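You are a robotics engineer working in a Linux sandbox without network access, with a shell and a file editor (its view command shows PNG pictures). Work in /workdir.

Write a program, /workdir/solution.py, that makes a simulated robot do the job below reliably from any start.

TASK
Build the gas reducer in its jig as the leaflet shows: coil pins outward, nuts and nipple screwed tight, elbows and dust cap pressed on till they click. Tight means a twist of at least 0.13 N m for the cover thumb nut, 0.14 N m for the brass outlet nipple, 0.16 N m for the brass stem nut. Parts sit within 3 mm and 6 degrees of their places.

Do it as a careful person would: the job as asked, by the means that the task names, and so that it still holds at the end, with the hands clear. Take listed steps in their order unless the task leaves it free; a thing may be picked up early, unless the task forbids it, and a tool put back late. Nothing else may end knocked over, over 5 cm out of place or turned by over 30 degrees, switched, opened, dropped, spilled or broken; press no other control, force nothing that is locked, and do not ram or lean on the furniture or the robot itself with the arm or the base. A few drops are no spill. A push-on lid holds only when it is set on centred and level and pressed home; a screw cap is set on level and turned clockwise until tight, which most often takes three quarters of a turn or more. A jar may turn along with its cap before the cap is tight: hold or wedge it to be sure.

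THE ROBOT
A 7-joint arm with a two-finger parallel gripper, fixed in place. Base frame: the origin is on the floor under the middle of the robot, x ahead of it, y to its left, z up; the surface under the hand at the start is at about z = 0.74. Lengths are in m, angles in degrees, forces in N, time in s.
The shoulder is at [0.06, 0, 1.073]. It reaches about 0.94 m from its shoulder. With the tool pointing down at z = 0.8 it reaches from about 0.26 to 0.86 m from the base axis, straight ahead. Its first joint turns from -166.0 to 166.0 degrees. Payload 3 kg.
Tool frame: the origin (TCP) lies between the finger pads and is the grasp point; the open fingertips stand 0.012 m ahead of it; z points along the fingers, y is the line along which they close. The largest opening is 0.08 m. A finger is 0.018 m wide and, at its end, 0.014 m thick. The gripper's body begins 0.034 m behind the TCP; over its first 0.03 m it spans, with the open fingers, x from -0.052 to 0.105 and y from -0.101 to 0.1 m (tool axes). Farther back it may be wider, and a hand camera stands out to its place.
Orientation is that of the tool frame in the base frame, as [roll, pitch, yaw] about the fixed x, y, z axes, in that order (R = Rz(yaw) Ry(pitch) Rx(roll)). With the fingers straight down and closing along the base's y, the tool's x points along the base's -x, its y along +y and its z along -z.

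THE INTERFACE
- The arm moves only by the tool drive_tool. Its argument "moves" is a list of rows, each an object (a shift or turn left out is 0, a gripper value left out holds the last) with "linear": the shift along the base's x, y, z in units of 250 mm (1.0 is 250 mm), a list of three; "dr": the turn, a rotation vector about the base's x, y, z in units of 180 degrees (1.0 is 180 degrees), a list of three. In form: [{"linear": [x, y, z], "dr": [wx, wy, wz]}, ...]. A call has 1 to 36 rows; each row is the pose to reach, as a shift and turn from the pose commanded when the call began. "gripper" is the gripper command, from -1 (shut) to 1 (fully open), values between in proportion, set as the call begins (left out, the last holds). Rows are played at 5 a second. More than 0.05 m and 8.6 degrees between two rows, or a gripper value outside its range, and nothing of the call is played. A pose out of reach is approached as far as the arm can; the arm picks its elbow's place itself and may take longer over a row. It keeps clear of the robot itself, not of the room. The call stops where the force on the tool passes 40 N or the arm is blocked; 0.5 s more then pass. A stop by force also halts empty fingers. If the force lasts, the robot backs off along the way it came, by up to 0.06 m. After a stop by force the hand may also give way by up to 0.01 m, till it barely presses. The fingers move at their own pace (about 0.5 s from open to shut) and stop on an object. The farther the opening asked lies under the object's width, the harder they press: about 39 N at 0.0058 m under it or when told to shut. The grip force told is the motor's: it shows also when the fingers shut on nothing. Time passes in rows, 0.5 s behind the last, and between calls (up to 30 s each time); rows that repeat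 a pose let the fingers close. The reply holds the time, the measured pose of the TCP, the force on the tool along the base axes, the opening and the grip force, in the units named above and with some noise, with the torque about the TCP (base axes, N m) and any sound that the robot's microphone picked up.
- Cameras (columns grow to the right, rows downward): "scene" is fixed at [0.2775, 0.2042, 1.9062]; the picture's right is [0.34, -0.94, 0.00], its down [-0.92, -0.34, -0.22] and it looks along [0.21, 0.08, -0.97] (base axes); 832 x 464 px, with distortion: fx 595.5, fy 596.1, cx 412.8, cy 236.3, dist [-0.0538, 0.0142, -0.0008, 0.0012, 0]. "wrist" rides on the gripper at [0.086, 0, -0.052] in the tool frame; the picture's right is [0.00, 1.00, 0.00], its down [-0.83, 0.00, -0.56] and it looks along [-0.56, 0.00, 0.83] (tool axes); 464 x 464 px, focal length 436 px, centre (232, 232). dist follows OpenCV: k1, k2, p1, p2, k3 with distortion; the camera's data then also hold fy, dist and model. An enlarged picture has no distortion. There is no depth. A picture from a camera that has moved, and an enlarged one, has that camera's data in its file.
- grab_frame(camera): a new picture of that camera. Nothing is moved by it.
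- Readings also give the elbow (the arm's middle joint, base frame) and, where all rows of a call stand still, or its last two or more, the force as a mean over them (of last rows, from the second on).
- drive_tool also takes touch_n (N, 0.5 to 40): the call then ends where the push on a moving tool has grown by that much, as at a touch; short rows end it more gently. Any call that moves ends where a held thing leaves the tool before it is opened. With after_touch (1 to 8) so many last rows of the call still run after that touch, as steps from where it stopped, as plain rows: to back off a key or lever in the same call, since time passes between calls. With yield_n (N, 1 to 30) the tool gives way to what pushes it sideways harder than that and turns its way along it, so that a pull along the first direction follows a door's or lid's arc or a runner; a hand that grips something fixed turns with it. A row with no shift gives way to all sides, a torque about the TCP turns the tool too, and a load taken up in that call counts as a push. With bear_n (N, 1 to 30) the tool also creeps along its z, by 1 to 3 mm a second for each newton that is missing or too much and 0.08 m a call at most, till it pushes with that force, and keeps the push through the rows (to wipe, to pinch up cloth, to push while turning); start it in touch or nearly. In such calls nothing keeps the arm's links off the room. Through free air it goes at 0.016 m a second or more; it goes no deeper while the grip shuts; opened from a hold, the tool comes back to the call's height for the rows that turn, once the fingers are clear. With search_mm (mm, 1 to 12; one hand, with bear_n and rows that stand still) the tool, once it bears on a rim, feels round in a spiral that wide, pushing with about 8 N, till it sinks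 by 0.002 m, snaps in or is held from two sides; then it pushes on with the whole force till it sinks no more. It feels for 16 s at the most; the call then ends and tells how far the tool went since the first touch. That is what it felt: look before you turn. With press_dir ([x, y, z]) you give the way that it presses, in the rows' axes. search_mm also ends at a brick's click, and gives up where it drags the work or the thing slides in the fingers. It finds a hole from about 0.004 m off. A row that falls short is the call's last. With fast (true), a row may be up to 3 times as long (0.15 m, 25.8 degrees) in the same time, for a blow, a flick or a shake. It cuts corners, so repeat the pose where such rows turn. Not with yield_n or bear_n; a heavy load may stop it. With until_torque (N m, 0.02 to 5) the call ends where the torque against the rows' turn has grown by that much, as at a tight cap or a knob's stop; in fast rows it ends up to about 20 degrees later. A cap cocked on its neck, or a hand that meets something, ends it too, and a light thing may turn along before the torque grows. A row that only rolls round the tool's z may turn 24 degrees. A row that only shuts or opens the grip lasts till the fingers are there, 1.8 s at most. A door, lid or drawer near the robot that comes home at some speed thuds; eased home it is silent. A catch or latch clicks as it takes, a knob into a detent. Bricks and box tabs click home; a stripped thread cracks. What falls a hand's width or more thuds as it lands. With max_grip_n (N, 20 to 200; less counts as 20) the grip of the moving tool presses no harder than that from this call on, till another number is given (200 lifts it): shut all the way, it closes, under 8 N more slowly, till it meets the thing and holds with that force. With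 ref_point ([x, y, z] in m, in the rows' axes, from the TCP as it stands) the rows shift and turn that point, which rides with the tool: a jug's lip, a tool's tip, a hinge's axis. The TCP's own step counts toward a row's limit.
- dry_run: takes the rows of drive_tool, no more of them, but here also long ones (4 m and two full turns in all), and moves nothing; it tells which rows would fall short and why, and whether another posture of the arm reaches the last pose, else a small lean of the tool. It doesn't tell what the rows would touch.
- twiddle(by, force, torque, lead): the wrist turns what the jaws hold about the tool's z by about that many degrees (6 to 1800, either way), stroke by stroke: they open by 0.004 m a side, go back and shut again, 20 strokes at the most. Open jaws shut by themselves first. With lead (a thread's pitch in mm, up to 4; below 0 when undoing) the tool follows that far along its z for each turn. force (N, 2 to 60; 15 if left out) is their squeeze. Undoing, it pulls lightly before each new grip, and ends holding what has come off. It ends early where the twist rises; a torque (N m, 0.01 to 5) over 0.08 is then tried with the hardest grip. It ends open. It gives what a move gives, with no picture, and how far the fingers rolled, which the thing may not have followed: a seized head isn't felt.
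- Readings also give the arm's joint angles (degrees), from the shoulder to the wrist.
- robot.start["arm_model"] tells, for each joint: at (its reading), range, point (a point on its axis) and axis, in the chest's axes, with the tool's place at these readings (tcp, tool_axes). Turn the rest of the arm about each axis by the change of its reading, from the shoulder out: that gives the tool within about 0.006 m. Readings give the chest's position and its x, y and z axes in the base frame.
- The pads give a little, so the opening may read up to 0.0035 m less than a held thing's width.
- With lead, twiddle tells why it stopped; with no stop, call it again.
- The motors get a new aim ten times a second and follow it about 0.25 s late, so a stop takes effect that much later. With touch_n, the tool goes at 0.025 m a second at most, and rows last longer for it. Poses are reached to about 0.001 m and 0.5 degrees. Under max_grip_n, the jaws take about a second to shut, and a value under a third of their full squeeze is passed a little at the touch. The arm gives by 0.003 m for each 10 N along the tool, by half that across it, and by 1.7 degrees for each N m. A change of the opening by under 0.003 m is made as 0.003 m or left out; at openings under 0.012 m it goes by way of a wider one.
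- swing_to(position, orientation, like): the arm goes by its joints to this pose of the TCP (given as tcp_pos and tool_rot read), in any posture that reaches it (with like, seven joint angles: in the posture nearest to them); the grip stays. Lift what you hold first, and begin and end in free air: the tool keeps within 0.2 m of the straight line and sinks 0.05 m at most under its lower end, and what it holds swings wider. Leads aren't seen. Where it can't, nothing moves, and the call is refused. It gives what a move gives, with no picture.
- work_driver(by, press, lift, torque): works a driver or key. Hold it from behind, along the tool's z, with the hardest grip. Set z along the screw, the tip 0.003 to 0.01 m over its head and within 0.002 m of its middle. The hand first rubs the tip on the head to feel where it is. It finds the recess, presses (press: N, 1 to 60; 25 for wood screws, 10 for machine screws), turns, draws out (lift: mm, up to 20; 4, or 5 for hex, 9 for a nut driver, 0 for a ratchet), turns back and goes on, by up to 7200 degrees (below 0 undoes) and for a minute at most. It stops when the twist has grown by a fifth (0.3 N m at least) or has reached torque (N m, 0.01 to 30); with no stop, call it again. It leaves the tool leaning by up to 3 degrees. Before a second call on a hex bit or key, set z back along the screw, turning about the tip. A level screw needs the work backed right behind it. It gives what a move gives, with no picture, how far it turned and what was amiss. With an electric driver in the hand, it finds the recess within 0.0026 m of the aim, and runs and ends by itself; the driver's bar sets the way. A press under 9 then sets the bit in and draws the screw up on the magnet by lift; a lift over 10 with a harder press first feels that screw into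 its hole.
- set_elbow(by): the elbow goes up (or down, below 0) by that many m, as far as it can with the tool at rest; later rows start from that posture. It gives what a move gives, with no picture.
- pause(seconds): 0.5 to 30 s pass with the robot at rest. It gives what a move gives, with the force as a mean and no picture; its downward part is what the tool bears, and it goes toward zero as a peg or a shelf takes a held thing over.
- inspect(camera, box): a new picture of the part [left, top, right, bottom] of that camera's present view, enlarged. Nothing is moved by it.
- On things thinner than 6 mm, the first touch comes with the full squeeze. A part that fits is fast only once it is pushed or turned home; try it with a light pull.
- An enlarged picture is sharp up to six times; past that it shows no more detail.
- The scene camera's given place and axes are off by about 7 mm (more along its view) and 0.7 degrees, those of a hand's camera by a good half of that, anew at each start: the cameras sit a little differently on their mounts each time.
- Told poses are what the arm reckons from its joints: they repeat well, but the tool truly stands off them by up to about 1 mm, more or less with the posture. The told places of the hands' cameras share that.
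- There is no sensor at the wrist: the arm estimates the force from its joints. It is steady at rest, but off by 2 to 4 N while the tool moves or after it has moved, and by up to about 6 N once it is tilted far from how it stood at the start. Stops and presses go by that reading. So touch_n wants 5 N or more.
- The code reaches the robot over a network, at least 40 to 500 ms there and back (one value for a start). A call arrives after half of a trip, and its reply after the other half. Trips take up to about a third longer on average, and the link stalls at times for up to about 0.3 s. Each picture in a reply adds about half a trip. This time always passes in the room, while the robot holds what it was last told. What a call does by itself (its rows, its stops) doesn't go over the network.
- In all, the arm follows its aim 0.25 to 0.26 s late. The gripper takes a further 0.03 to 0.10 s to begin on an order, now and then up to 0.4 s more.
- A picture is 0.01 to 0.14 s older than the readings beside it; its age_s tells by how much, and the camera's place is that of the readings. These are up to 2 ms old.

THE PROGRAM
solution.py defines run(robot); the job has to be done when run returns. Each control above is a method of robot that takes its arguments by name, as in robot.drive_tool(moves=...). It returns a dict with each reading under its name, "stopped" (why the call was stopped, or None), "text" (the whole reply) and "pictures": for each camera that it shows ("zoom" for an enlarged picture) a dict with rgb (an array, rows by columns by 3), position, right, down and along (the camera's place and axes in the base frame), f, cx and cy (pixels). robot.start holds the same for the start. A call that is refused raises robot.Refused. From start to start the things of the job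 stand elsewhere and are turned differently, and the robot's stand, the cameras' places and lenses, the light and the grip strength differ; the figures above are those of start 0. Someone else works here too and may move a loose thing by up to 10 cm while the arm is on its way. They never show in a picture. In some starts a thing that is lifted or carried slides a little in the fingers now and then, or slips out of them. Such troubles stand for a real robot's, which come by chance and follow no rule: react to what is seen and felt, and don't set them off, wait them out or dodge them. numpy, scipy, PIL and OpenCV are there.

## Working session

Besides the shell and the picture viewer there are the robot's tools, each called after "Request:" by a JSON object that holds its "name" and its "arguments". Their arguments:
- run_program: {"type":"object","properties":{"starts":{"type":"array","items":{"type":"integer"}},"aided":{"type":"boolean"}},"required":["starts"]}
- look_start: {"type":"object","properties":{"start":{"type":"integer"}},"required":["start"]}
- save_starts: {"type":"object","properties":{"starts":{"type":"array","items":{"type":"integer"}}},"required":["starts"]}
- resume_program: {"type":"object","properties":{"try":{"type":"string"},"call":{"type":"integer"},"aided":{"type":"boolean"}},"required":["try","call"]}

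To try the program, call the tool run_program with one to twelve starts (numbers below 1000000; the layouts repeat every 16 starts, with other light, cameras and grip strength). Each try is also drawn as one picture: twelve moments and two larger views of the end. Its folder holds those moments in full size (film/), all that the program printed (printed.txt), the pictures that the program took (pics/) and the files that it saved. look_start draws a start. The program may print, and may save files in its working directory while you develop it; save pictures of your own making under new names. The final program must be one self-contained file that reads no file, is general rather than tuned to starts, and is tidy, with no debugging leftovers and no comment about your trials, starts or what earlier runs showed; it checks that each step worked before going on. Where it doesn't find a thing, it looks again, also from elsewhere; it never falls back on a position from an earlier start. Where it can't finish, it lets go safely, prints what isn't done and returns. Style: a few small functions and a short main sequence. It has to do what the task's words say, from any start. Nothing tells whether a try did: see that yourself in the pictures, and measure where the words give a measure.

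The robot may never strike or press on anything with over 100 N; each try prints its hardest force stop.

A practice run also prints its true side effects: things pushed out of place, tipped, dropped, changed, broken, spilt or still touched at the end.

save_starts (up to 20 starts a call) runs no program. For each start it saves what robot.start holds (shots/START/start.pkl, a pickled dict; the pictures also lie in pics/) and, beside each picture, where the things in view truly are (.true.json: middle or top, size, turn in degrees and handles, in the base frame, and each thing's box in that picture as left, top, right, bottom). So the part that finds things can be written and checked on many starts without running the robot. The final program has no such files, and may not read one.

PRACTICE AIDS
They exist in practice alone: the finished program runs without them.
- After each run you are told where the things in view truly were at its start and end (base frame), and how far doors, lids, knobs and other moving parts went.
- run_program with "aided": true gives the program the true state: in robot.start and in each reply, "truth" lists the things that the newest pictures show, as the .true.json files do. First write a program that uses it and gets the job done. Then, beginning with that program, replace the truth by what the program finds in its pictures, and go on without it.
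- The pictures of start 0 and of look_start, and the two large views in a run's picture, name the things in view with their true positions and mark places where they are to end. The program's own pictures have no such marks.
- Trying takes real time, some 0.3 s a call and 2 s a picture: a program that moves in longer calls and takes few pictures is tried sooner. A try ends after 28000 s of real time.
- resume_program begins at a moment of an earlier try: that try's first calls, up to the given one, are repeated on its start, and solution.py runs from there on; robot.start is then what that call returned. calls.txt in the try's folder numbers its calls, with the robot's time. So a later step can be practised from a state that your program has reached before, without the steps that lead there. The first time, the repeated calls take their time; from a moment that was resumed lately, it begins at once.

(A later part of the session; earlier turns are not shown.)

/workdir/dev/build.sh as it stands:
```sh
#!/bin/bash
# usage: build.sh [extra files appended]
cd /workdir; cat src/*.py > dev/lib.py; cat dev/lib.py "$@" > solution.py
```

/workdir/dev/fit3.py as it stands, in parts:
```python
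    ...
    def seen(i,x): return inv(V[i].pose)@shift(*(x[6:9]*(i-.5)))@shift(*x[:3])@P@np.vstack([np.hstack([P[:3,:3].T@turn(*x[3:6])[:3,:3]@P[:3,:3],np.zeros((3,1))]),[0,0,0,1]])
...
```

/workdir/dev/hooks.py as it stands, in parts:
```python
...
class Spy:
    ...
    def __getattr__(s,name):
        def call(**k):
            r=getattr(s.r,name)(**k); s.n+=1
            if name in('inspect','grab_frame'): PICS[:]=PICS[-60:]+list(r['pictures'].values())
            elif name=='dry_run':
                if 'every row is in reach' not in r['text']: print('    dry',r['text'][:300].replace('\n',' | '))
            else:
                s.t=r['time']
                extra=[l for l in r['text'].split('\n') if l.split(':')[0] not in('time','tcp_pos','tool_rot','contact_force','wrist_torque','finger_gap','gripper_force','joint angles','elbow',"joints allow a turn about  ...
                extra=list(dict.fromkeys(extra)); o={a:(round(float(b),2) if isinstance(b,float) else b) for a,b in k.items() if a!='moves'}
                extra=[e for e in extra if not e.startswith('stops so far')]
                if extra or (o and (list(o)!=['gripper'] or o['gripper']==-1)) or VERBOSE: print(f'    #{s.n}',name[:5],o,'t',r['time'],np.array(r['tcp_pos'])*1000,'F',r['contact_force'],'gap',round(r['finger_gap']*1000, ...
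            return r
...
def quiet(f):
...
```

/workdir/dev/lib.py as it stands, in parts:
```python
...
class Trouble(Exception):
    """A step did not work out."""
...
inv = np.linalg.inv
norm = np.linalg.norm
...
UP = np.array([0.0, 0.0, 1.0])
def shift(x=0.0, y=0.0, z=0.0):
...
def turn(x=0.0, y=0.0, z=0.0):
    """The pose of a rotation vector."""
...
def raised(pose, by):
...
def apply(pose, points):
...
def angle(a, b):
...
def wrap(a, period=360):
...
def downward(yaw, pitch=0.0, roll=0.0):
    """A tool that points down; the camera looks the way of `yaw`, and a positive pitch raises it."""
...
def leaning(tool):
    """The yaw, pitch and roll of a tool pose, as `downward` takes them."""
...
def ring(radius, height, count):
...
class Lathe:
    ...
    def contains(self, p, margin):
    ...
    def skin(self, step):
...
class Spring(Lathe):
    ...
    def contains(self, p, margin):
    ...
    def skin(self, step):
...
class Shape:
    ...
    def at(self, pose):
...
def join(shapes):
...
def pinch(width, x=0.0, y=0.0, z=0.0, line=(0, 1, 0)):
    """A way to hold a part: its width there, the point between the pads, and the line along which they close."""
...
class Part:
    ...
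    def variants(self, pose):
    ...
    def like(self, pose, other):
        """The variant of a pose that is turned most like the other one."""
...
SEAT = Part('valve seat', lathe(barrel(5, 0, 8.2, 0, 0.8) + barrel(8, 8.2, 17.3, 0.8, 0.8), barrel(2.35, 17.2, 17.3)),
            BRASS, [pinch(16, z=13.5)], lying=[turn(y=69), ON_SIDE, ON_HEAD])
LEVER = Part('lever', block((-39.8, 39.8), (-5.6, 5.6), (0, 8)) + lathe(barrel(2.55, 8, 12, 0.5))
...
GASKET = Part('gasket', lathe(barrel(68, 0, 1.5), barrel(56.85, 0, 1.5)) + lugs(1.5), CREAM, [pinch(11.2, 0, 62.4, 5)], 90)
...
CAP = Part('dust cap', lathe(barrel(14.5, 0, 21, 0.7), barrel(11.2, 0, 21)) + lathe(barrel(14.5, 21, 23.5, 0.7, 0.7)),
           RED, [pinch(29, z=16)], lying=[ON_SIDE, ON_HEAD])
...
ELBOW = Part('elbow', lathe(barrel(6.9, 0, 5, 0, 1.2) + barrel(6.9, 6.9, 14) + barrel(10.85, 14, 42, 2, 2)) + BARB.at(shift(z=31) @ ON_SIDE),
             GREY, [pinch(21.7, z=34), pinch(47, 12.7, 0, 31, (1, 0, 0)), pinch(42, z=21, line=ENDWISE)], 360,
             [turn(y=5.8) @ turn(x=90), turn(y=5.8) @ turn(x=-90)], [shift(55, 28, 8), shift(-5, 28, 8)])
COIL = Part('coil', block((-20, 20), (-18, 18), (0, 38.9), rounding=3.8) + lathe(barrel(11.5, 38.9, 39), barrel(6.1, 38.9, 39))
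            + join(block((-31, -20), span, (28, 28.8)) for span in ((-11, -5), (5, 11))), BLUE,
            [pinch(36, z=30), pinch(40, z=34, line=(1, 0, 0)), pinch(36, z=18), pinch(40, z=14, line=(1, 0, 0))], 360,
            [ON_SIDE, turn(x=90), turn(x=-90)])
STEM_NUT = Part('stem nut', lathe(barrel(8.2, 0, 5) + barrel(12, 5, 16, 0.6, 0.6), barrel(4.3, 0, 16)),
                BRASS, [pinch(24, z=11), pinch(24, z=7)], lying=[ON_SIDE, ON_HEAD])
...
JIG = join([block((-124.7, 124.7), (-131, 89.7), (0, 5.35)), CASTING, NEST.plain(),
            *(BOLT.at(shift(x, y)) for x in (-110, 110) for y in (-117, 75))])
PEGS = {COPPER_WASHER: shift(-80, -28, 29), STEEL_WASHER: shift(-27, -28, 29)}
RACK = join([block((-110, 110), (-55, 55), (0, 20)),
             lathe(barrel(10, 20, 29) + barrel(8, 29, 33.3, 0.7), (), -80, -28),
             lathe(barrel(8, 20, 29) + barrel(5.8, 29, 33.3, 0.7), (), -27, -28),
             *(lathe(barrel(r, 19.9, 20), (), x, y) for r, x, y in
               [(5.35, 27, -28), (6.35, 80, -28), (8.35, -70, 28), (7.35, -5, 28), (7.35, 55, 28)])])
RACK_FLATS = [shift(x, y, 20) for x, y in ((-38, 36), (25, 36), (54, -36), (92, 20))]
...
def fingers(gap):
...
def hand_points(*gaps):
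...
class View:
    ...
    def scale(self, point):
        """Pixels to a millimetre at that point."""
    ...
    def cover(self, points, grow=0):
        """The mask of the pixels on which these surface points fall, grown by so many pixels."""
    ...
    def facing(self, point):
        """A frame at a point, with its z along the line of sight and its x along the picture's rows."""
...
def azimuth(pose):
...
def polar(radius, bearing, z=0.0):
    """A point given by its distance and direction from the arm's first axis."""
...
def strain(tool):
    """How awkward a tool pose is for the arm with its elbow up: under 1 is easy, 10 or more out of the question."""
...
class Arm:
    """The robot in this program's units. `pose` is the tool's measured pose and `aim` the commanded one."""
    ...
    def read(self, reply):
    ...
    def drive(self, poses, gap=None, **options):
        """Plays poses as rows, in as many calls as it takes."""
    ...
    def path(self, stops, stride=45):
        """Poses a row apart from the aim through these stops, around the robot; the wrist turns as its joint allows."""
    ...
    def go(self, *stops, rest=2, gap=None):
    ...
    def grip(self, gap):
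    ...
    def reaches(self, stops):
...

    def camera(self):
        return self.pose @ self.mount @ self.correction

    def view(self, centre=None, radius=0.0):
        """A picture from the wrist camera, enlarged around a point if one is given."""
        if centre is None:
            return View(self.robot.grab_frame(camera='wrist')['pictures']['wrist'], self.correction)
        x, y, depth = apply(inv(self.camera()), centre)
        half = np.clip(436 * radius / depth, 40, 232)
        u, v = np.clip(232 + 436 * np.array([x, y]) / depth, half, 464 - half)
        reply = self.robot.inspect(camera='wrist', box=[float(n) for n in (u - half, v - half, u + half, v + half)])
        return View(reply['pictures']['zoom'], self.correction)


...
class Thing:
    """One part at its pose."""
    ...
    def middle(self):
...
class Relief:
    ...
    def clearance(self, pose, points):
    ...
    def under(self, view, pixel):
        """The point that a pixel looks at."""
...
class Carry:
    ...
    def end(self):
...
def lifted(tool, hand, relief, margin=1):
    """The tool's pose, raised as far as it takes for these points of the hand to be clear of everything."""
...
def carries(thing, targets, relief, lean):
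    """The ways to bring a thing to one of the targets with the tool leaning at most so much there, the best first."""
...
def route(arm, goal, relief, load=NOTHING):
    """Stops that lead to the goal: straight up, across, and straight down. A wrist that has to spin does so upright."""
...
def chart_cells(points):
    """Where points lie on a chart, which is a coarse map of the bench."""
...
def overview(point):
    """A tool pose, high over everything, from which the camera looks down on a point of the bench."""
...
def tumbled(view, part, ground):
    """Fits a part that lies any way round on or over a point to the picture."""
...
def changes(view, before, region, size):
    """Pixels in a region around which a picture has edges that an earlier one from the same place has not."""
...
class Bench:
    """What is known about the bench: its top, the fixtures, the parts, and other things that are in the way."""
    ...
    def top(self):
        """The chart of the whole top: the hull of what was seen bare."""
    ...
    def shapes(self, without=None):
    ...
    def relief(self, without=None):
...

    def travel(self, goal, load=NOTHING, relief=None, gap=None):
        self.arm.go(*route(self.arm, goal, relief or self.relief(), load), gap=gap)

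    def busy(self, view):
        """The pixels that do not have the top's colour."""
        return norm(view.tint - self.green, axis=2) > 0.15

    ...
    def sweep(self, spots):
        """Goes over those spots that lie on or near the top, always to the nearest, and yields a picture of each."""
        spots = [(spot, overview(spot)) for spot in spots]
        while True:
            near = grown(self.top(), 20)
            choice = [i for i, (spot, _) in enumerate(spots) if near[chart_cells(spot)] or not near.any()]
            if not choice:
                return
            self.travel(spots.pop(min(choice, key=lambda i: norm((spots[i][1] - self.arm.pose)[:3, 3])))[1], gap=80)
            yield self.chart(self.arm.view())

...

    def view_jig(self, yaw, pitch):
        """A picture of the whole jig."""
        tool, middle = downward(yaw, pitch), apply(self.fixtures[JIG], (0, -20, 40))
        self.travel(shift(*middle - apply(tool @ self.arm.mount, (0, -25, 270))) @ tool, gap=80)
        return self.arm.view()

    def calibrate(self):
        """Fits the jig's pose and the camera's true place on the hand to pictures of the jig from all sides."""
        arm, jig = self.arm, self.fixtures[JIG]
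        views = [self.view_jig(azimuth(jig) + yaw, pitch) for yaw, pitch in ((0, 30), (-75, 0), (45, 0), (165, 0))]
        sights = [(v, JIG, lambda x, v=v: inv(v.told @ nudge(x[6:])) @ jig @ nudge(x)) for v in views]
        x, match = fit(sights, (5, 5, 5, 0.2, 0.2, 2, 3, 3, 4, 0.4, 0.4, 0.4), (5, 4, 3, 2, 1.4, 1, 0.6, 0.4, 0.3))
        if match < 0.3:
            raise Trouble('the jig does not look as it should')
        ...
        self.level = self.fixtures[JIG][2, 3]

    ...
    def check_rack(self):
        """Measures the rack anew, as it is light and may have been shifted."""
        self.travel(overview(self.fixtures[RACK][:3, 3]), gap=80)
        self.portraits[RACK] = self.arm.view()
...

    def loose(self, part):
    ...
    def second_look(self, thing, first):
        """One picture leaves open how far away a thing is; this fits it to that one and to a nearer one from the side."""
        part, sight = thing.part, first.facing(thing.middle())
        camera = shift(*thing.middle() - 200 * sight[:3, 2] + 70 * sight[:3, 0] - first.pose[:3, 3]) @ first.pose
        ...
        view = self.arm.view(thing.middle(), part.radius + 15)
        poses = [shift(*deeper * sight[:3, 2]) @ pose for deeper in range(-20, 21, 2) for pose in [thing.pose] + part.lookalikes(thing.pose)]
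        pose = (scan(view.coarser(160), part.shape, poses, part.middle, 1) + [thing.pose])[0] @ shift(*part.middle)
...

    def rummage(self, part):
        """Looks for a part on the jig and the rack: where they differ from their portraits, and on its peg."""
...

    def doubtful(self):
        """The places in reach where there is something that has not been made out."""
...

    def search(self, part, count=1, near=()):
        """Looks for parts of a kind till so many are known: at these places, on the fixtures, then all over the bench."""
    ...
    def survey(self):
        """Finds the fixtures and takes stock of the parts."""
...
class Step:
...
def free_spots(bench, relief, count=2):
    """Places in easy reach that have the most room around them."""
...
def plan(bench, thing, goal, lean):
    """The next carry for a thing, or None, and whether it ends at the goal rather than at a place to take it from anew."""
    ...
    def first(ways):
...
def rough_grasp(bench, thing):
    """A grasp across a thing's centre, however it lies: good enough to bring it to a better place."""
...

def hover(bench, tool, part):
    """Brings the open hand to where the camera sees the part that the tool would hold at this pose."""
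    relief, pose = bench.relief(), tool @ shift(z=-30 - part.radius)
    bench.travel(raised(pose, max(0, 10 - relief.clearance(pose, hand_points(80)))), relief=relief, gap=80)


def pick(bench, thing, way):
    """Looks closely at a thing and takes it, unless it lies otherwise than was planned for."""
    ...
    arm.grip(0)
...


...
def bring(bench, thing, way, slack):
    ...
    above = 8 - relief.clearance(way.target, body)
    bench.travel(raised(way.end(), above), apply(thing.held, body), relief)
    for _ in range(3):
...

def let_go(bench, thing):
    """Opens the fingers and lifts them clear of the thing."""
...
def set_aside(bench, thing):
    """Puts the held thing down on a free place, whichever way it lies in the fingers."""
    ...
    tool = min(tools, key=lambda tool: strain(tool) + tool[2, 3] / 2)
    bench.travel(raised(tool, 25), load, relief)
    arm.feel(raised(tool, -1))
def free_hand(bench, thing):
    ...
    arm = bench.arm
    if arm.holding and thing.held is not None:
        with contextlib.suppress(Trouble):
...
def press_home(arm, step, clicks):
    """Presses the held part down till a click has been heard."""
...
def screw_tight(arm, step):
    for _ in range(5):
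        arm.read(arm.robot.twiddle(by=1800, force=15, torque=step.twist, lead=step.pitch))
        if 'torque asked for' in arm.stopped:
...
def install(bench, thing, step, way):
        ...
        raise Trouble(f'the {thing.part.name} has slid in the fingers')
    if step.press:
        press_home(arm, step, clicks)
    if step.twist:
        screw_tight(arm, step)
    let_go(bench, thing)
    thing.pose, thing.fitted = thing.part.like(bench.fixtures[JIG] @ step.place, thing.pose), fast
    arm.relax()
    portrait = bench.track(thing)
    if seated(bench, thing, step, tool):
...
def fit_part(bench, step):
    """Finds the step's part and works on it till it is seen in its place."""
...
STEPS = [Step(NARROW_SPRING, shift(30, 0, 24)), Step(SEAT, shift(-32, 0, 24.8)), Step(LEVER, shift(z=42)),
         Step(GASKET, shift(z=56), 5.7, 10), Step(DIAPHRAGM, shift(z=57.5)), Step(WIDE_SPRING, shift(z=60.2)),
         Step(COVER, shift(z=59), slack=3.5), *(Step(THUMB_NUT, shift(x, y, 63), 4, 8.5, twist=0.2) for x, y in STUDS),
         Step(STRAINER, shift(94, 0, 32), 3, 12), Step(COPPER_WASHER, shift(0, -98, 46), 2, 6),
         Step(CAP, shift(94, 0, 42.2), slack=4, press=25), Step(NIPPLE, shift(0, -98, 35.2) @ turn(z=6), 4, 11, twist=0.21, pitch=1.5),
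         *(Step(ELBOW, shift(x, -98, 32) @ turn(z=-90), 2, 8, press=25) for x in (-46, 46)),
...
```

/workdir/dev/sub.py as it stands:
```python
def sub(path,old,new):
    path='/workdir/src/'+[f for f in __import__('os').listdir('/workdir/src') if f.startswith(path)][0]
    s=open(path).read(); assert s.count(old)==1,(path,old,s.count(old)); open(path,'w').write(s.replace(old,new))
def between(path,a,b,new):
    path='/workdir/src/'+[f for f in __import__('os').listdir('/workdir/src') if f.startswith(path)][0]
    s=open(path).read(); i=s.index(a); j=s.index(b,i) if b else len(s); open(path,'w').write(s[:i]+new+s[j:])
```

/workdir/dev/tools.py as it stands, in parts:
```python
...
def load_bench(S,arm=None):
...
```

```bash
cd /workdir && cat > dev/rests.py <<'EOF'
# every part from every rest at random places: rests.py run seed [names]
import sys,pickle,time; sys.path.insert(0,'/workdir/dev')
from tools import *
np.set_printoptions(precision=0,suppress=True,linewidth=200)
d=pickle.load(open(sys.argv[1]+'/survey.pkl','rb')); rng=np.random.default_rng(int(sys.argv[2])); seen=set()
for k,step in enumerate(STEPS):
    part=step.part
    if part in seen or (len(sys.argv)>3 and part.name not in sys.argv[3:]): continue
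    seen.add(part); out=[]
    for ri,rest in enumerate(part.rests[:1] if part is GASKET else part.rests):
      for rep in range(2):
        b=load_bench(d['state']); b.things=[t for t in b.things if t.match>.25]
        for s in STEPS[:k]:
            if b.loose(s.part): t=b.loose(s.part)[0]; t.pose,t.fitted=b.fixtures[JIG]@s.place,True
        if b.loose(part): b.things.remove(b.loose(part)[0])
        rel=b.relief(); top=b.top()
        while True:
            p=polar(rng.uniform(330,800),rng.uniform(-20,90),b.level); pose=shift(*p)@turn(z=rng.uniform(0,360))@rest
            if top[chart_cells(p)] and rel.clearance(pose,part.points)>-0.5 and rel.clearance(shift(*p),ring(part.radius+12,0,40))>-0.5: break
        thing=Thing(part,pose); b.things.append(thing); goal=raised(b.fixtures[JIG]@step.place,step.stop); txt=f'r{ri}:'; t0=time.time()
        for hop in range(6):
            way,final=plan(b,thing,goal,3 if step.press or step.twist else 25)
            if not way:
                txt+='R'
                try: r=rough_grasp(b,thing)
                except Trouble: txt+='FAIL'; break
                thing.pose=next(free_spots(b,b.relief(thing)))@turn(z=rng.uniform(0,360))@rest; continue
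            if final: txt+='.'; break
            thing.pose=way.target; txt+='(%d)'%way.effort
        else: txt+='LOOP'
        out.append(txt+' %.0fs'%(time.time()-t0))
    print(part.name,' | '.join(out),flush=True)
EOF
(python dev/rests.py runs/021_start21 1 > /tmp/r1.txt 2>&1 &  python dev/rests.py runs/021_start24 2 > /tmp/r2.txt 2>&1; wait); cat /tmp/r1.txt /tmp/r2.txt
```

```text
narrow spring r0:. 0s | r0:. 0s | r1:(1)(10). 11s | r1:(1)(11). 10s
valve seat r0:. 1s | r0:. 0s | r1:(8). 5s | r1:(12). 5s | r2:R(10). 6s | r2:(0)(10). 13s | r3:RRRRRRLOOP 17s | r3:RRRRRRLOOP 16s
lever r0:. 0s | r0:. 0s
gasket r0:. 0s | r0:. 0s
diaphragm r0:. 0s | r0:. 0s
wide spring r0:. 0s | r0:. 0s | r1:(10). 2s | r1:(10). 2s
cover r0:. 0s | r0:. 0s
thumb nut r0:. 0s | r0:. 0s | r1:(0)(10). 11s | r1:(10). 2s | r2:RRRRRRLOOP 29s | r2:RRRRRRLOOP 29s
strainer r0:. 1s | r0:. 1s | r1:(3)(11). 8s | r1:(11). 5s
copper washer r0:R. 2s | r0:. 1s
dust cap r0:. 0s | r0:. 0s | r1:(9). 1s | r1:(0)(9). 4s | r2:RRRRRRLOOP 18s | r2:RRRRRRLOOP 17s
nipple r0:. 0s | r0:. 0s | r1:(6)(11). 2s | r1:(12). 0s
elbow r0:. 0s | r0:. 0s | r1:(4)(14). 2s | r1:(4)(14). 1s | r2:(15). 1s | r2:(8)(14). 1s
coil r0:. 0s | r0:. 0s | r1:(9). 1s | r1:(9). 1s | r2:(6)(6)(6)(6)(6)(6)LOOP 34s | r2:(6)(6)(6)(6)(6)(6)LOOP 30s | r3:(6)(6)(6)(6)(6)(6)LOOP 29s | r3:(6)(6)(6)(6)(6)(6)LOOP 28s
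steel washer r0:. 0s | r0:. 1s
stem nut r0:(2). 2s | r0:. 0s | r1:(2)(9). 11s | r1:(0)(10). 12s | r2:RRRRRRLOOP 24s | r2:RRRRRRLOOP 24s
narrow spring r0:. 0s | r0:. 0s | r1:(11). 2s | r1:(1)(11). 11s
valve seat r0:. 1s | r0:. 1s | r1:(3)(8). 22s | r1:(0)(8). 20s | r2:(1)(10). 17s | r2:(1)(10). 14s | r3:RRRRRRLOOP 18s | r3:RRRRRRLOOP 17s
lever r0:. 0s | r0:. 0s
gasket r0:. 0s | r0:. 0s
diaphragm r0:. 0s | r0:. 0s
wide spring r0:. 0s | r0:. 0s | r1:(10). 2s | r1:(10). 2s
cover r0:. 0s | r0:. 0s
thumb nut r0:. 0s | r0:. 0s | r1:(0)(10). 16s | r1:(0)(10). 15s | r2:RRRRRRLOOP 30s | r2:RRRRRRLOOP 30s
strainer r0:. 1s | r0:. 1s | r1:(1)(11). 10s | r1:(15). 5s
copper washer r0:. 1s | r0:. 0s
dust cap r0:. 0s | r0:. 0s | r1:(9). 1s | r1:(9). 1s | r2:RRRRRRLOOP 17s | r2:RRRRRRLOOP 17s
nipple r0:. 0s | r0:. 0s | r1:(0)(10). 3s | r1:(0)(10). 2s
elbow r0:. 0s | r0:. 0s | r1:(4)(14). 2s | r1:(4)(14). 2s | r2:(4)(14). 1s | r2:(4)(14). 1s
coil r0:. 0s | r0:. 0s | r1:(9). 1s | r1:(0)(9). 2s | r2:(6)(6)(6)(6)(6)(6)LOOP 29s | r2:(6)(6)(6)(6)(6)(6)LOOP 30s | r3:(6)(6)(6)(6)(6)(6)LOOP 32s | r3:(6)(6)(6)(6)(6)(6)LOOP 31s
steel washer r0:. 0s | r0:. 1s
stem nut r0:. 0s | r0:. 0s | r1:(13). 1s | r1:R(0)(10). 12s | r2:RRRRRRLOOP 23s | r2:RRRRRRLOOP 23s
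```

```bash
cd /workdir && python - <<'EOF'
import sys; sys.path.insert(0,'dev')
from sub import *
between('h','def plan(bench','def rough_grasp','''def plan(bench, thing, goal, lean):
    """The next carry for a thing, or None, and whether it ends at the goal rather than at a place to take it from anew."""
    part, relief, rack = thing.part, bench.relief(thing), bench.fixtures[RACK]

    def turned(places, rests):
        return [pose for place in places for yaw in range(0, 360, 15) for rest in rests
                if relief.clearance(pose := place @ turn(z=yaw) @ rest, part.points) > -13]

    def in_reach(way):
        return bench.arm.reaches([way.tool, way.end()])

    def via(places, count, targets, lean):
        """The easiest pair of carries, to one of these places and on to one of the targets, among the first so many."""
        pairs = [(way, next(carries(Thing(part, way.target), targets, relief, lean), None))
                 for way in itertools.islice(carries(thing, places, relief, 56), count)]
        pairs = sorted((pair for pair in pairs if pair[1]), key=lambda pair: pair[0].effort + pair[1].effort)
        return next((pair for pair in pairs[:8] if in_reach(pair[0])), (None, None))

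    if way := next(filter(in_reach, itertools.islice(carries(thing, part.variants(goal), relief, lean), 8)), None):
        return way, True
    spots, upright = list(free_spots(bench, relief)), thing.pose[2, 2] > 0.9
    stands = turned([rack @ hole for hole in part.holes], [np.eye(4)])
    if upright and part is not ELBOW or not part.holes:
        stands = turned(spots if upright else spots + [rack @ flat for flat in RACK_FLATS], part.rests[:1])
    way, _ = via(stands, 8, part.variants(goal), lean)
    if not way or way.effort > 16:
        detour, after = via(turned(spots, [rest for rest in part.rests if abs(rest[2, 2]) < 0.9]), 48, stands, 56)
        way = detour if detour and (not way or after.effort + 2 < way.effort) else way
    return way, False


''')
EOF
bash dev/build.sh; N='"valve seat" "thumb nut" "dust cap" coil "stem nut" elbow nipple'; (eval python dev/rests.py runs/021_start21 1 $N > /tmp/r1.txt 2>&1 &  eval python dev/rests.py runs/021_start24 2 $N > /tmp/r2.txt 2>&1; wait); cat /tmp/r1.txt /tmp/r2.txt
```

```text
valve seat r0:. 1s | r0:. 1s | r1:(9). 5s | r1:(0)(8). 22s | r2:(0)(10). 14s | r2:(12). 5s | r3:RRRRRRLOOP 10s | r3:RRRRRRLOOP 10s
thumb nut r0:. 0s | r0:. 0s | r1:(0)(10). 12s | r1:(12). 2s | r2:(22)(10). 16s | r2:(16)(10). 19s
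dust cap r0:. 0s | r0:. 0s | r1:(9). 1s | r1:(0)(9). 5s | r2:(11)(9). 5s | r2:(10)(9). 5s
nipple r0:. 0s | r0:. 0s | r1:(3)(10). 2s | r1:(10). 1s
elbow r0:. 0s | r0:. 0s | r1:(4)(14). 2s | r1:(4)(14). 2s | r2:(11)(14). 1s | r2:(4)(14). 1s
coil r0:. 0s | r0:. 0s | r1:(10). 1s | r1:(9). 1s | r2:(6)(17). 10s | r2:(6)(17). 11s | r3:(6)(17). 11s | r3:(9)(17). 10s
stem nut r0:. 0s | r0:. 0s | r1:(0)(10). 12s | r1:(9). 1s | r2:(11)(9). 19s | r2:(11)(9). 17s
valve seat r0:. 1s | r0:. 1s | r1:(0)(8). 24s | r1:R(8). 6s | r2:(10). 5s | r2:R(13). 6s | r3:RRRRRRLOOP 11s | r3:RRRRRRLOOP 11s
thumb nut r0:. 0s | r0:. 0s | r1:(1)(10). 14s | r1:(11). 2s | r2:(15)(10). 14s | r2:(15)(10). 14s
dust cap r0:. 0s | r0:. 0s | r1:(10). 1s | r1:(9). 1s | r2:(11)(9). 5s | r2:(14)(9). 3s
nipple r0:. 0s | r0:. 0s | r1:(0)(10). 2s | r1:(0)(10). 2s
elbow r0:. 0s | r0:. 0s | r1:(4)(14). 1s | r1:(4)(14). 1s | r2:(4)(14). 1s | r2:(4)(14). 1s
coil r0:. 0s | r0:. 0s | r1:(9). 1s | r1:(0)(9). 2s | r2:(17). 6s | r2:(18). 6s | r3:(6)(17). 10s | r3:(18). 6s
stem nut r0:. 0s | r0:. 0s | r1:(0)(10). 10s | r1:R(0)(10). 11s | r2:(11)(10). 16s | r2:(11)(10). 16s
```

```bash
cd /workdir && python - <<'EOF'
import sys; sys.path.insert(0,'dev')
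from sub import *
sub('c','BRASS, [pinch(16, z=13.5)]','BRASS, [pinch(16, z=13.5), pinch(16, z=9.5)]')
between('g','    def rummage(self, part):','    def doubtful(self):','''    def hiding_places(self, part):
        """Goes to where a fallen part may be, and yields each point: new things on the fixtures, odd things on the top."""
        relief = self.relief()
        for shape, before in self.portraits.items():
            self.travel(before.told @ inv(self.arm.mount), gap=80)
            view = self.arm.view()
            size = part.radius * view.scale(self.fixtures[shape][:3, 3])
            for pixel in changes(view, before, view.cover(shape.at(self.fixtures[shape]).skin(1.2), size + 3), size):
                yield relief.under(view, pixel)
            if shape is RACK and part in PEGS:
                yield (self.fixtures[RACK] @ PEGS[part])[:3, 3]
        for point in self.doubtful()[:4]:
            self.travel(overview(point), gap=80)
            yield point + self.level * UP

    def rummage(self, part):
        """Looks for a part that lies any way round, on a fixture or against something."""
        found = [(tumbled(zoom := self.arm.view(point, 1.5 * part.radius + 8), part, point), zoom) for point in self.hiding_places(part)]
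        for thing, zoom in sorted(found, key=lambda pair: -pair[0].match)[:3]:
            least = 0.45 if part in PEGS else 0.28
            known = any(other.part is part and norm(other.middle() - thing.middle()) < 12 for other in self.things)
            if thing.match > least and not known and (thing := self.second_look(thing, zoom)).match > least:
                self.things.append(thing)
                return

''')
EOF
bash dev/build.sh; N='"valve seat"'; (eval python dev/rests.py runs/021_start21 1 $N > /tmp/r1.txt 2>&1 &  eval python dev/rests.py runs/021_start24 2 $N > /tmp/r2.txt 2>&1; wait); cat /tmp/r1.txt /tmp/r2.txt; (python dev/plan.py runs/021_start{16,17,19,21,22,24} > /tmp/r1.txt 2>&1 & python dev/plan.py runs/021_start{25,26,27,28,30,31} > /tmp/r2.txt 2>&1; wait); cat /tmp/r1.txt /tmp/r2.txt; grep -h "tumbled\|second look" runs/021_start*/log.txt | awk '{print $2, $(NF-2), $NF}' | sort | awk '$1=="second"{print} $1=="tumbled"{printf "%s ", $2}'
```

```text
valve seat r0:. 1s | r0:. 1s | r1:(9). 6s | r1:(0)(8). 24s | r2:(0)(10). 16s | r2:(12). 6s | r3:(14)(10). 22s | r3:(13)(10). 23s
valve seat r0:. 1s | r0:. 1s | r1:(0)(8). 26s | r1:R(8). 8s | r2:(10). 6s | r2:(12)(8). 32s | r3:(13)(11). 15s | r3:(13)(11). 16s
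runs/021_start16 20 s: gasket MISSING; strainer s11/11 e5 s-36/53 e11; nipple s0/0 e0 s49/-42 e10; elbow rough[-170.   36.] tw-171 w60 e11; elbow rough[-120.   44.] tw145 w55 e29; stem nut s-35/-36 e10
runs/021_start17 12 s: nipple s0/0 e3 s49/-42 e10; elbow rough[30. -0.] tw-18 w53 e5; elbow s-23/-23 e19 s49/-39 e14
runs/021_start19 12 s: gasket MISSING; nipple s0/0 e4 s49/-42 e10; elbow s11/11 e7 s-35/53 e14; elbow s0/0 e4 s-35/53 e14
runs/021_start21 15 s: valve seat g-12; thumb nut s29/29 e8; nipple s0/0 e0 s49/-42 e10; elbow s0/0 e5 s-35/53 e14; elbow s0/0 e5 s-35/53 e14
runs/021_start22 11 s: gasket MISSING; cover g-11; nipple s0/0 e1 s49/-42 e11; elbow s43/-46 e14; elbow s-11/-12 e11 s-35/54 e15; stem nut MISSING
runs/021_start24 12 s: thumb nut s29/30 e7; thumb nut s-11/-12 e3; nipple s49/-42 e12; elbow s0/0 e4 s49/-39 e14; elbow s0/0 e4 s49/-39 e14
runs/021_start25 11 s: gasket MISSING; nipple s0/0 e0 s49/-42 e10; elbow s0/0 e4 s49/-40 e14; elbow rough[130.  -0.] tw-96 w52 e5
runs/021_start26 13 s: cover g-24; nipple s0/0 e3 s49/-42 e11; elbow s0/0 e4 s49/-40 e14; elbow s11/12 e8 s-35/54 e14
runs/021_start27 12 s: narrow spring g24; cover MISSING; nipple s0/0 e0 s49/-42 e10; elbow s0/0 e4 s49/-39 e14; elbow s0/0 e4 s-35/53 e14
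runs/021_start28 10 s: thumb nut MISSING; strainer g-24; nipple s43/-48 e15; elbow s0/0 e4 s49/-39 e14; elbow s0/0 e5 s49/-39 e14
runs/021_start30 13 s: thumb nut MISSING; nipple s0/0 e1 s49/-42 e10; elbow s0/0 e4 s49/-39 e14; elbow s0/0 e4 s49/-39 e14
runs/021_start31 11 s: nipple s49/-42 e11; elbow s0/0 e4 s49/-39 e14; elbow s0/0 e4 s49/-40 e14
second 0 0.71
second 1 0.50
second 1 0.65
second 101 0.21
second 105 0.21
second 107 0.20
second 113 0.26
second 114 0.28
second 2 0.50
second 3 0.62
second 75 0.20
0.15 0.19 0.21 0.21 0.22 0.23 0.23 0.31 0.33 0.35 0.36 0.36 0.38 0.39 0.51 0.52 0.52 0.53 0.53 0.54 0.62 0.64 0.68 0.70 0.73 0.74 0.75 
```

```bash
cd /workdir && bash dev/build.sh && python -c "import solution" && grep -n "def hiding_places\|def rummage\|def second_look\|def via\|def lifted" solution.py && for s in 21 30; do grep -h "tumbled\|second look\|changes" runs/021_start$s/log.txt | cut -c1-120 | head -24; done
```

```text
801:def lifted(tool, hand, relief, margin=1):
1140:    def second_look(self, thing, first):
1152:    def hiding_places(self, part):
1167:    def rummage(self, part):
1269:    def via(places, count, targets, lean):
   m122 changes [(226, 235), (249, 228), (202, 236)]
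   m123 tumbled [688.  92. 757.] -> [688.  91. 759.] tilt 1 match 0.73 cpu 0.2
   m124 tumbled [678. 112. 757.] -> [677. 101. 735.] tilt 44 match 0.23 cpu 0.2
   m125 tumbled [692.  71. 757.] -> [702.  65. 752.] tilt 49 match 0.15 cpu 0.2
   m127 changes [(291, 41)]
   m128 tumbled [421. 214. 829.] -> [427. 216. 799.] tilt 35 match 0.35 cpu 0.2
   m129 second look [688.  91. 759.] tilt 0 match 0.71
   m131 changes [(227, 235), (244, 218), (210, 218)]
   m132 tumbled [691.  92. 757.] -> [688.  92. 759.] tilt 1 match 0.74 cpu 0.2
   m133 tumbled [668. 103. 771.] -> [669.  99. 766.] tilt 34 match 0.22 cpu 0.2
   m134 tumbled [677.  74. 757.] -> [687.  91. 760.] tilt 1 match 0.75 cpu 0.2
   m136 changes [(290, 39), (201, 215)]
   m137 tumbled [422. 212. 829.] -> [439. 226. 872.] tilt 34 match 0.36 cpu 0.2
   m138 tumbled [499. 268. 825.] -> [489. 272. 878.] tilt 37 match 0.23 cpu 0.3
   m139 second look [688.  92. 760.] tilt 1 match 0.65
   m147 changes []
   m148 changes [(253, 201), (417, 300), (384, 321)]
   m149 tumbled [471. 274. 811.] -> [476. 265. 839.] tilt 85 match 0.21 cpu 1.1
   m150 tumbled [419. 356. 833.] -> [423. 355. 835.] tilt 1 match 0.70 cpu 1.0
   m151 tumbled [437. 364. 823.] -> [423. 355. 835.] tilt 1 match 0.68 cpu 1.0
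   m152 second look [422. 356. 834.] tilt 1 match 0.50
   m157 changes [(245, 216), (289, 193)]
   m158 tumbled [666. 105. 771.] -> [672. 100. 745.] tilt 160 match 0.19 cpu 1.1
   m159 tumbled [641. 139. 767.] -> [639. 145. 718.] tilt 174 match 0.31 cpu 1.0
```

```bash
cd /workdir && T=runs/021_start30; python dev/sheet.py /tmp/s.png 4 400 $T/m164.jpg $T/m128.jpg $T/m159.jpg $T/m167.jpg; ls $T/tumb*.pkl | wc -l; ls runs/0*/tumb*.pkl | wc -l
```

```text
27
69
```

View /tmp/s.png

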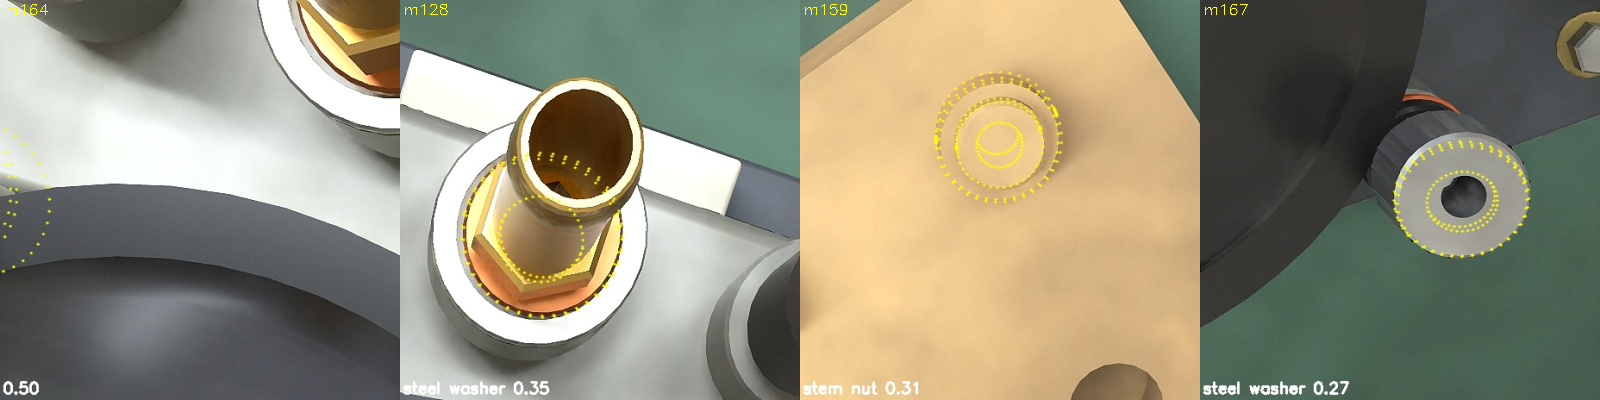

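```bash
cd /workdir && python - <<'EOF'
import sys; sys.path.insert(0,'dev')
from sub import *
between('g','    def travel(self, goal','    def busy(self','''    def look_from(self, tool):
        """Brings the open hand to this pose, or as near over it as is safe."""
        relief = self.relief()
        self.arm.go(*route(self.arm, lifted(tool, hand_points(80), relief, 10), relief), gap=80)

''')
sub('g',"self.travel(spots.pop(min(choice, key=lambda i: norm((spots[i][1] - self.arm.pose)[:3, 3])))[1], gap=80)","self.look_from(spots.pop(min(choice, key=lambda i: norm((spots[i][1] - self.arm.pose)[:3, 3])))[1])")
between('g','    def view_jig(self','    def calibrate','''    def view_jig(self, yaw, pitch):
        """A picture of the whole jig."""
        self.look_from(self.arm.aiming(apply(self.fixtures[JIG], (0, -20, 40)), yaw, pitch, 270))
        return self.arm.view()

''')
sub('e','''    def camera(self):
        return self.pose @ self.mount @ self.correction

''','''    def aiming(self, point, yaw, pitch, distance):
        """The tool pose from which the camera sees a point that far away, just over the fingers."""
        tool = downward(yaw, pitch)
        return shift(*point - apply(tool @ self.mount, (0, -0.093 * distance, distance))) @ tool

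''')
sub('e','apply(inv(self.camera()), centre)','apply(inv(self.pose @ self.mount @ self.correction), centre)')
sub('g',"self.travel(overview(self.fixtures[RACK][:3, 3]), gap=80)","self.look_from(overview(self.fixtures[RACK][:3, 3]))")
sub('g',"self.travel(before.told @ inv(self.arm.mount), gap=80)","self.look_from(before.told @ inv(self.arm.mount))")
sub('g',"self.travel(overview(point), gap=80)","self.look_from(overview(point))")
between('g','        part, sight = thing.part, first.facing','        poses = [shift(*deeper','''        arm, part, sight = self.arm, thing.part, first.facing(thing.middle())
        tools = [arm.aiming(thing.middle(), azimuth(sight) + yaw, pitch, 170 + part.radius) for yaw in range(-60, 121, 30) for pitch in (0, 12, 24, 34)]
        self.look_from(min(tools, key=lambda tool: strain(tool) + abs(angle((tool @ arm.mount)[:3, 2], sight[:3, 2]) - 20)))
        view = arm.view(thing.middle(), part.radius + 15)
''')
between('g','    def rummage(self, part):','    def doubtful(self):','''    def plausible(self, thing):
        """Whether a thing matches well, is no known one, and neither floats nor lies inside something."""
        points = thing.points()
        return (thing.match > (0.45 if thing.part in PEGS else 0.28) and self.shapes().contains(points, -2).mean() < 0.35
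                and points[:, 2].min() > self.level - 5 and self.relief().clearance(np.eye(4), points) < 6
                and all(norm(other.middle() - thing.middle()) > 10 for other in self.things if other.part is thing.part))

    def rummage(self, part):
        """Looks for a part that lies any way round, on a fixture or against something."""
        found = [(tumbled(zoom := self.arm.view(point, 1.5 * part.radius + 8), part, point), zoom) for point in self.hiding_places(part)]
        for thing, zoom in sorted(found, key=lambda pair: -pair[0].match)[:4]:
            if thing.match > 0.26 and self.plausible(thing := self.second_look(thing, zoom)):
                self.things.append(thing)
                return

''')
between('h','def hover(','def pick(','''def hover(bench, tool, part):
    """Brings the open hand to where the camera sees the part that the tool would hold at this pose."""
    bench.look_from(tool @ shift(z=-30 - part.radius))


''')
sub('h','bench.travel(raised(way.end(), above), apply(thing.held, body), relief)','bench.arm.go(*route(bench.arm, raised(way.end(), above), relief, apply(thing.held, body)))')
sub('h','bench.travel(raised(tool, 25), load, relief)','arm.go(*route(arm, raised(tool, 25), relief, load))')
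sub('h','''    if step.press:
        press_home(arm, step, clicks)
    if step.twist:
        screw_tight(arm, step)
    let_go(bench, thing)
    thing.pose, thing.fitted = thing.part.like(bench.fixtures[JIG] @ step.place, thing.pose), fast
''','''    if step.press:
        press_home(arm, step, clicks)
    thing.fitted = fast
    if step.twist:
        screw_tight(arm, step)
    let_go(bench, thing)
    thing.pose = thing.part.like(bench.fixtures[JIG] @ step.place, thing.pose)
''')
sub('h','if arm.holding and thing.held is not None:','if arm.holding and thing.held is not None and not thing.fitted:')
sub('h','''    for _ in range(5):
        arm.read(arm.robot.twiddle(by=1800, force=15,''','''    for force in (15, 15, 15, 60, 60):
        arm.read(arm.robot.twiddle(by=1800, force=force,''')
EOF
grep -n "travel" src/*.py
sed -i 's/r=getattr(s.r,name)(\*\*k); s.n+=1/r=getattr(s.r,name)(**k); s.n+=1; s.last=r/' dev/hooks.py
cat > dev/exp22.py <<'EOF'
import os,re
def number():
    m=re.search(r'start(\d+)',os.getcwd()); return int(m.group(1)) if m else -1
DROPS=[0]; RNG=np.random.default_rng(number()+SEED); SKIP=[False]
_bring=bring
def bring(bench,thing,way,slack):
    if DROPS[0]<=0 or thing.pose[2,2]<0.9 and RNG.random()<.6: return _bring(bench,thing,way,slack)
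    DROPS[0]-=1; arm=bench.arm
    relief, body = bench.relief(thing), thing.part.points
    poses=arm.path(route(arm,raised(way.end(),8-relief.clearance(way.target,body)),relief,apply(thing.held,body)),25)
    z0=arm.pose[2,3]; k=int(RNG.integers(2,max(3,len(poses)-1)))
    arm.drive(poses[:k])
    if arm.pose[2,3]-z0>45 and thing.part.radius<50:
        y,p,r=leaning(arm.aim); arm.go(shift(*arm.aim[:3,3])@downward(y,p+RNG.uniform(-25,25),r+RNG.uniform(-12,12)))
    print('DROP',thing.part.name,'at',arm.pose[:3,3].round(),'in jig',apply(inv(bench.fixtures[JIG]),arm.pose[:3,3]).round())
    arm.grip(80)
    raise Trouble('injected slip')
_install=install
def install(bench,thing,step,way):
    if step.twist and SKIP[0] and DROPS[0]<=0:
        set_aside(bench,thing); thing.pose=bench.arm.pose@thing.held; let_go(bench,thing); return True
    return _install(bench,thing,step,way)
def probe(arm,name):
    R=arm.robot; arm.grip(0); out=[]; a0=leaning(arm.pose)[0]
    for k,d in enumerate([0,0]+[1]*10+[2]*8+[0]):
        c=shift(*arm.aim[:3,3]); arm.drive([c@turn(z=-d)@inv(c)@arm.aim]*3)
        out.append('%.1f:%.2f'%(wrap(a0-leaning(arm.pose)[0]),R.last['wrist_torque'][2]))
    g=R.last['gripper_force']; arm.grip(arm.gap+9); arm.drive([arm.aim]*3)
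    print('PROBE',name,'grip',g,' '.join(out),'open',R.last['wrist_torque'][2])
def torque_test(bench):
    global screw_tight
    _screw=screw_tight
    def screw_tight(arm,step):
        try: _screw(arm,step)
        except Trouble as t: print('SCREW',t)
        print('TEXT',arm.robot.last['text'][-500:].replace('\n',' | '))
        probe(arm,step.part.name)
        for f in (60,15):
            arm.read(arm.robot.twiddle(by=200,force=f,torque=step.twist,lead=step.pitch))
    return [(STEPS[i],0) for i in (17,18,19,12,14)]
def run(robot):
    n=number(); bench=Bench(Arm(robot)); bench.survey()
    if n in TORQUE: todo=torque_test(bench)
    else:
        SKIP[0]=True
        todo=[(s,2 if s.twist else 1) for s in STEPS[:8]] if n in EARLY else [(s,2 if s.part in (CAP,COIL,STEM_NUT) else 1) for s in STEPS[11:16]+STEPS[17:]]
    for step,drops in todo:
        DROPS[0]=drops
        if robot.t>LIMIT: break
        try: fit_part(bench,step); print('DONE',step.part.name,robot.t)
        except Trouble as t:
            print('FAILED',step.part.name,t)
            bench.arm.go(raised(bench.arm.aim,80),gap=80)
    bench.arm.go(raised(bench.arm.aim,80),gap=80)
run=quiet(run)
EOF
cat > dev/cfg.py <<'EOF'
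SEED=5; TORQUE=(24,30,22); EARLY=(32,35,39,42,45); LIMIT=1300
EOF
bash dev/build.sh dev/hooks.py dev/cfg.py dev/exp22.py && python -c "import solution" && python -m pyflakes dev/lib.py 2>/dev/null | head
```

```text
(no output)
```

```bash
cd /workdir && cat > dev/names.py <<'EOF'
import ast,builtins,sys,re
src=open('/workdir/dev/lib.py').read(); t=ast.parse(src)
defined=set(dir(builtins)); attrs=set()
for n in ast.walk(t):
    if isinstance(n,(ast.FunctionDef,ast.ClassDef)): defined.add(n.name)
    elif isinstance(n,ast.Name) and isinstance(n.ctx,ast.Store): defined.add(n.id)
    elif isinstance(n,ast.arg): defined.add(n.arg)
    elif isinstance(n,ast.alias): defined.add((n.asname or n.name).split('.')[0])
    elif isinstance(n,ast.ExceptHandler) and n.name: defined.add(n.name)
    elif isinstance(n,ast.Attribute) and isinstance(n.ctx,ast.Store): defined.add(n.attr)
print('undefined',{n.id for n in ast.walk(t) if isinstance(n,ast.Name) and n.id not in defined})
print('attrs',{n.attr for n in ast.walk(t) if isinstance(n,ast.Attribute) and isinstance(n.value,ast.Name) and n.value.id in('bench','arm','self','thing','part','view','relief','way','step') and n.attr not in defined})
print('unused',[n.name for n in ast.walk(t) if isinstance(n,(ast.FunctionDef,ast.ClassDef)) and len(re.findall(r'\b'+n.name+r'\b',src))<2])
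print('lines',src.count('\n'),'long',sum(len(l)>130 for l in src.split('\n')))
EOF
python dev/names.py
```

```text
undefined set()
attrs set()
unused ['run', '__add__', '__post_init__']
lines 1531 long 12
```

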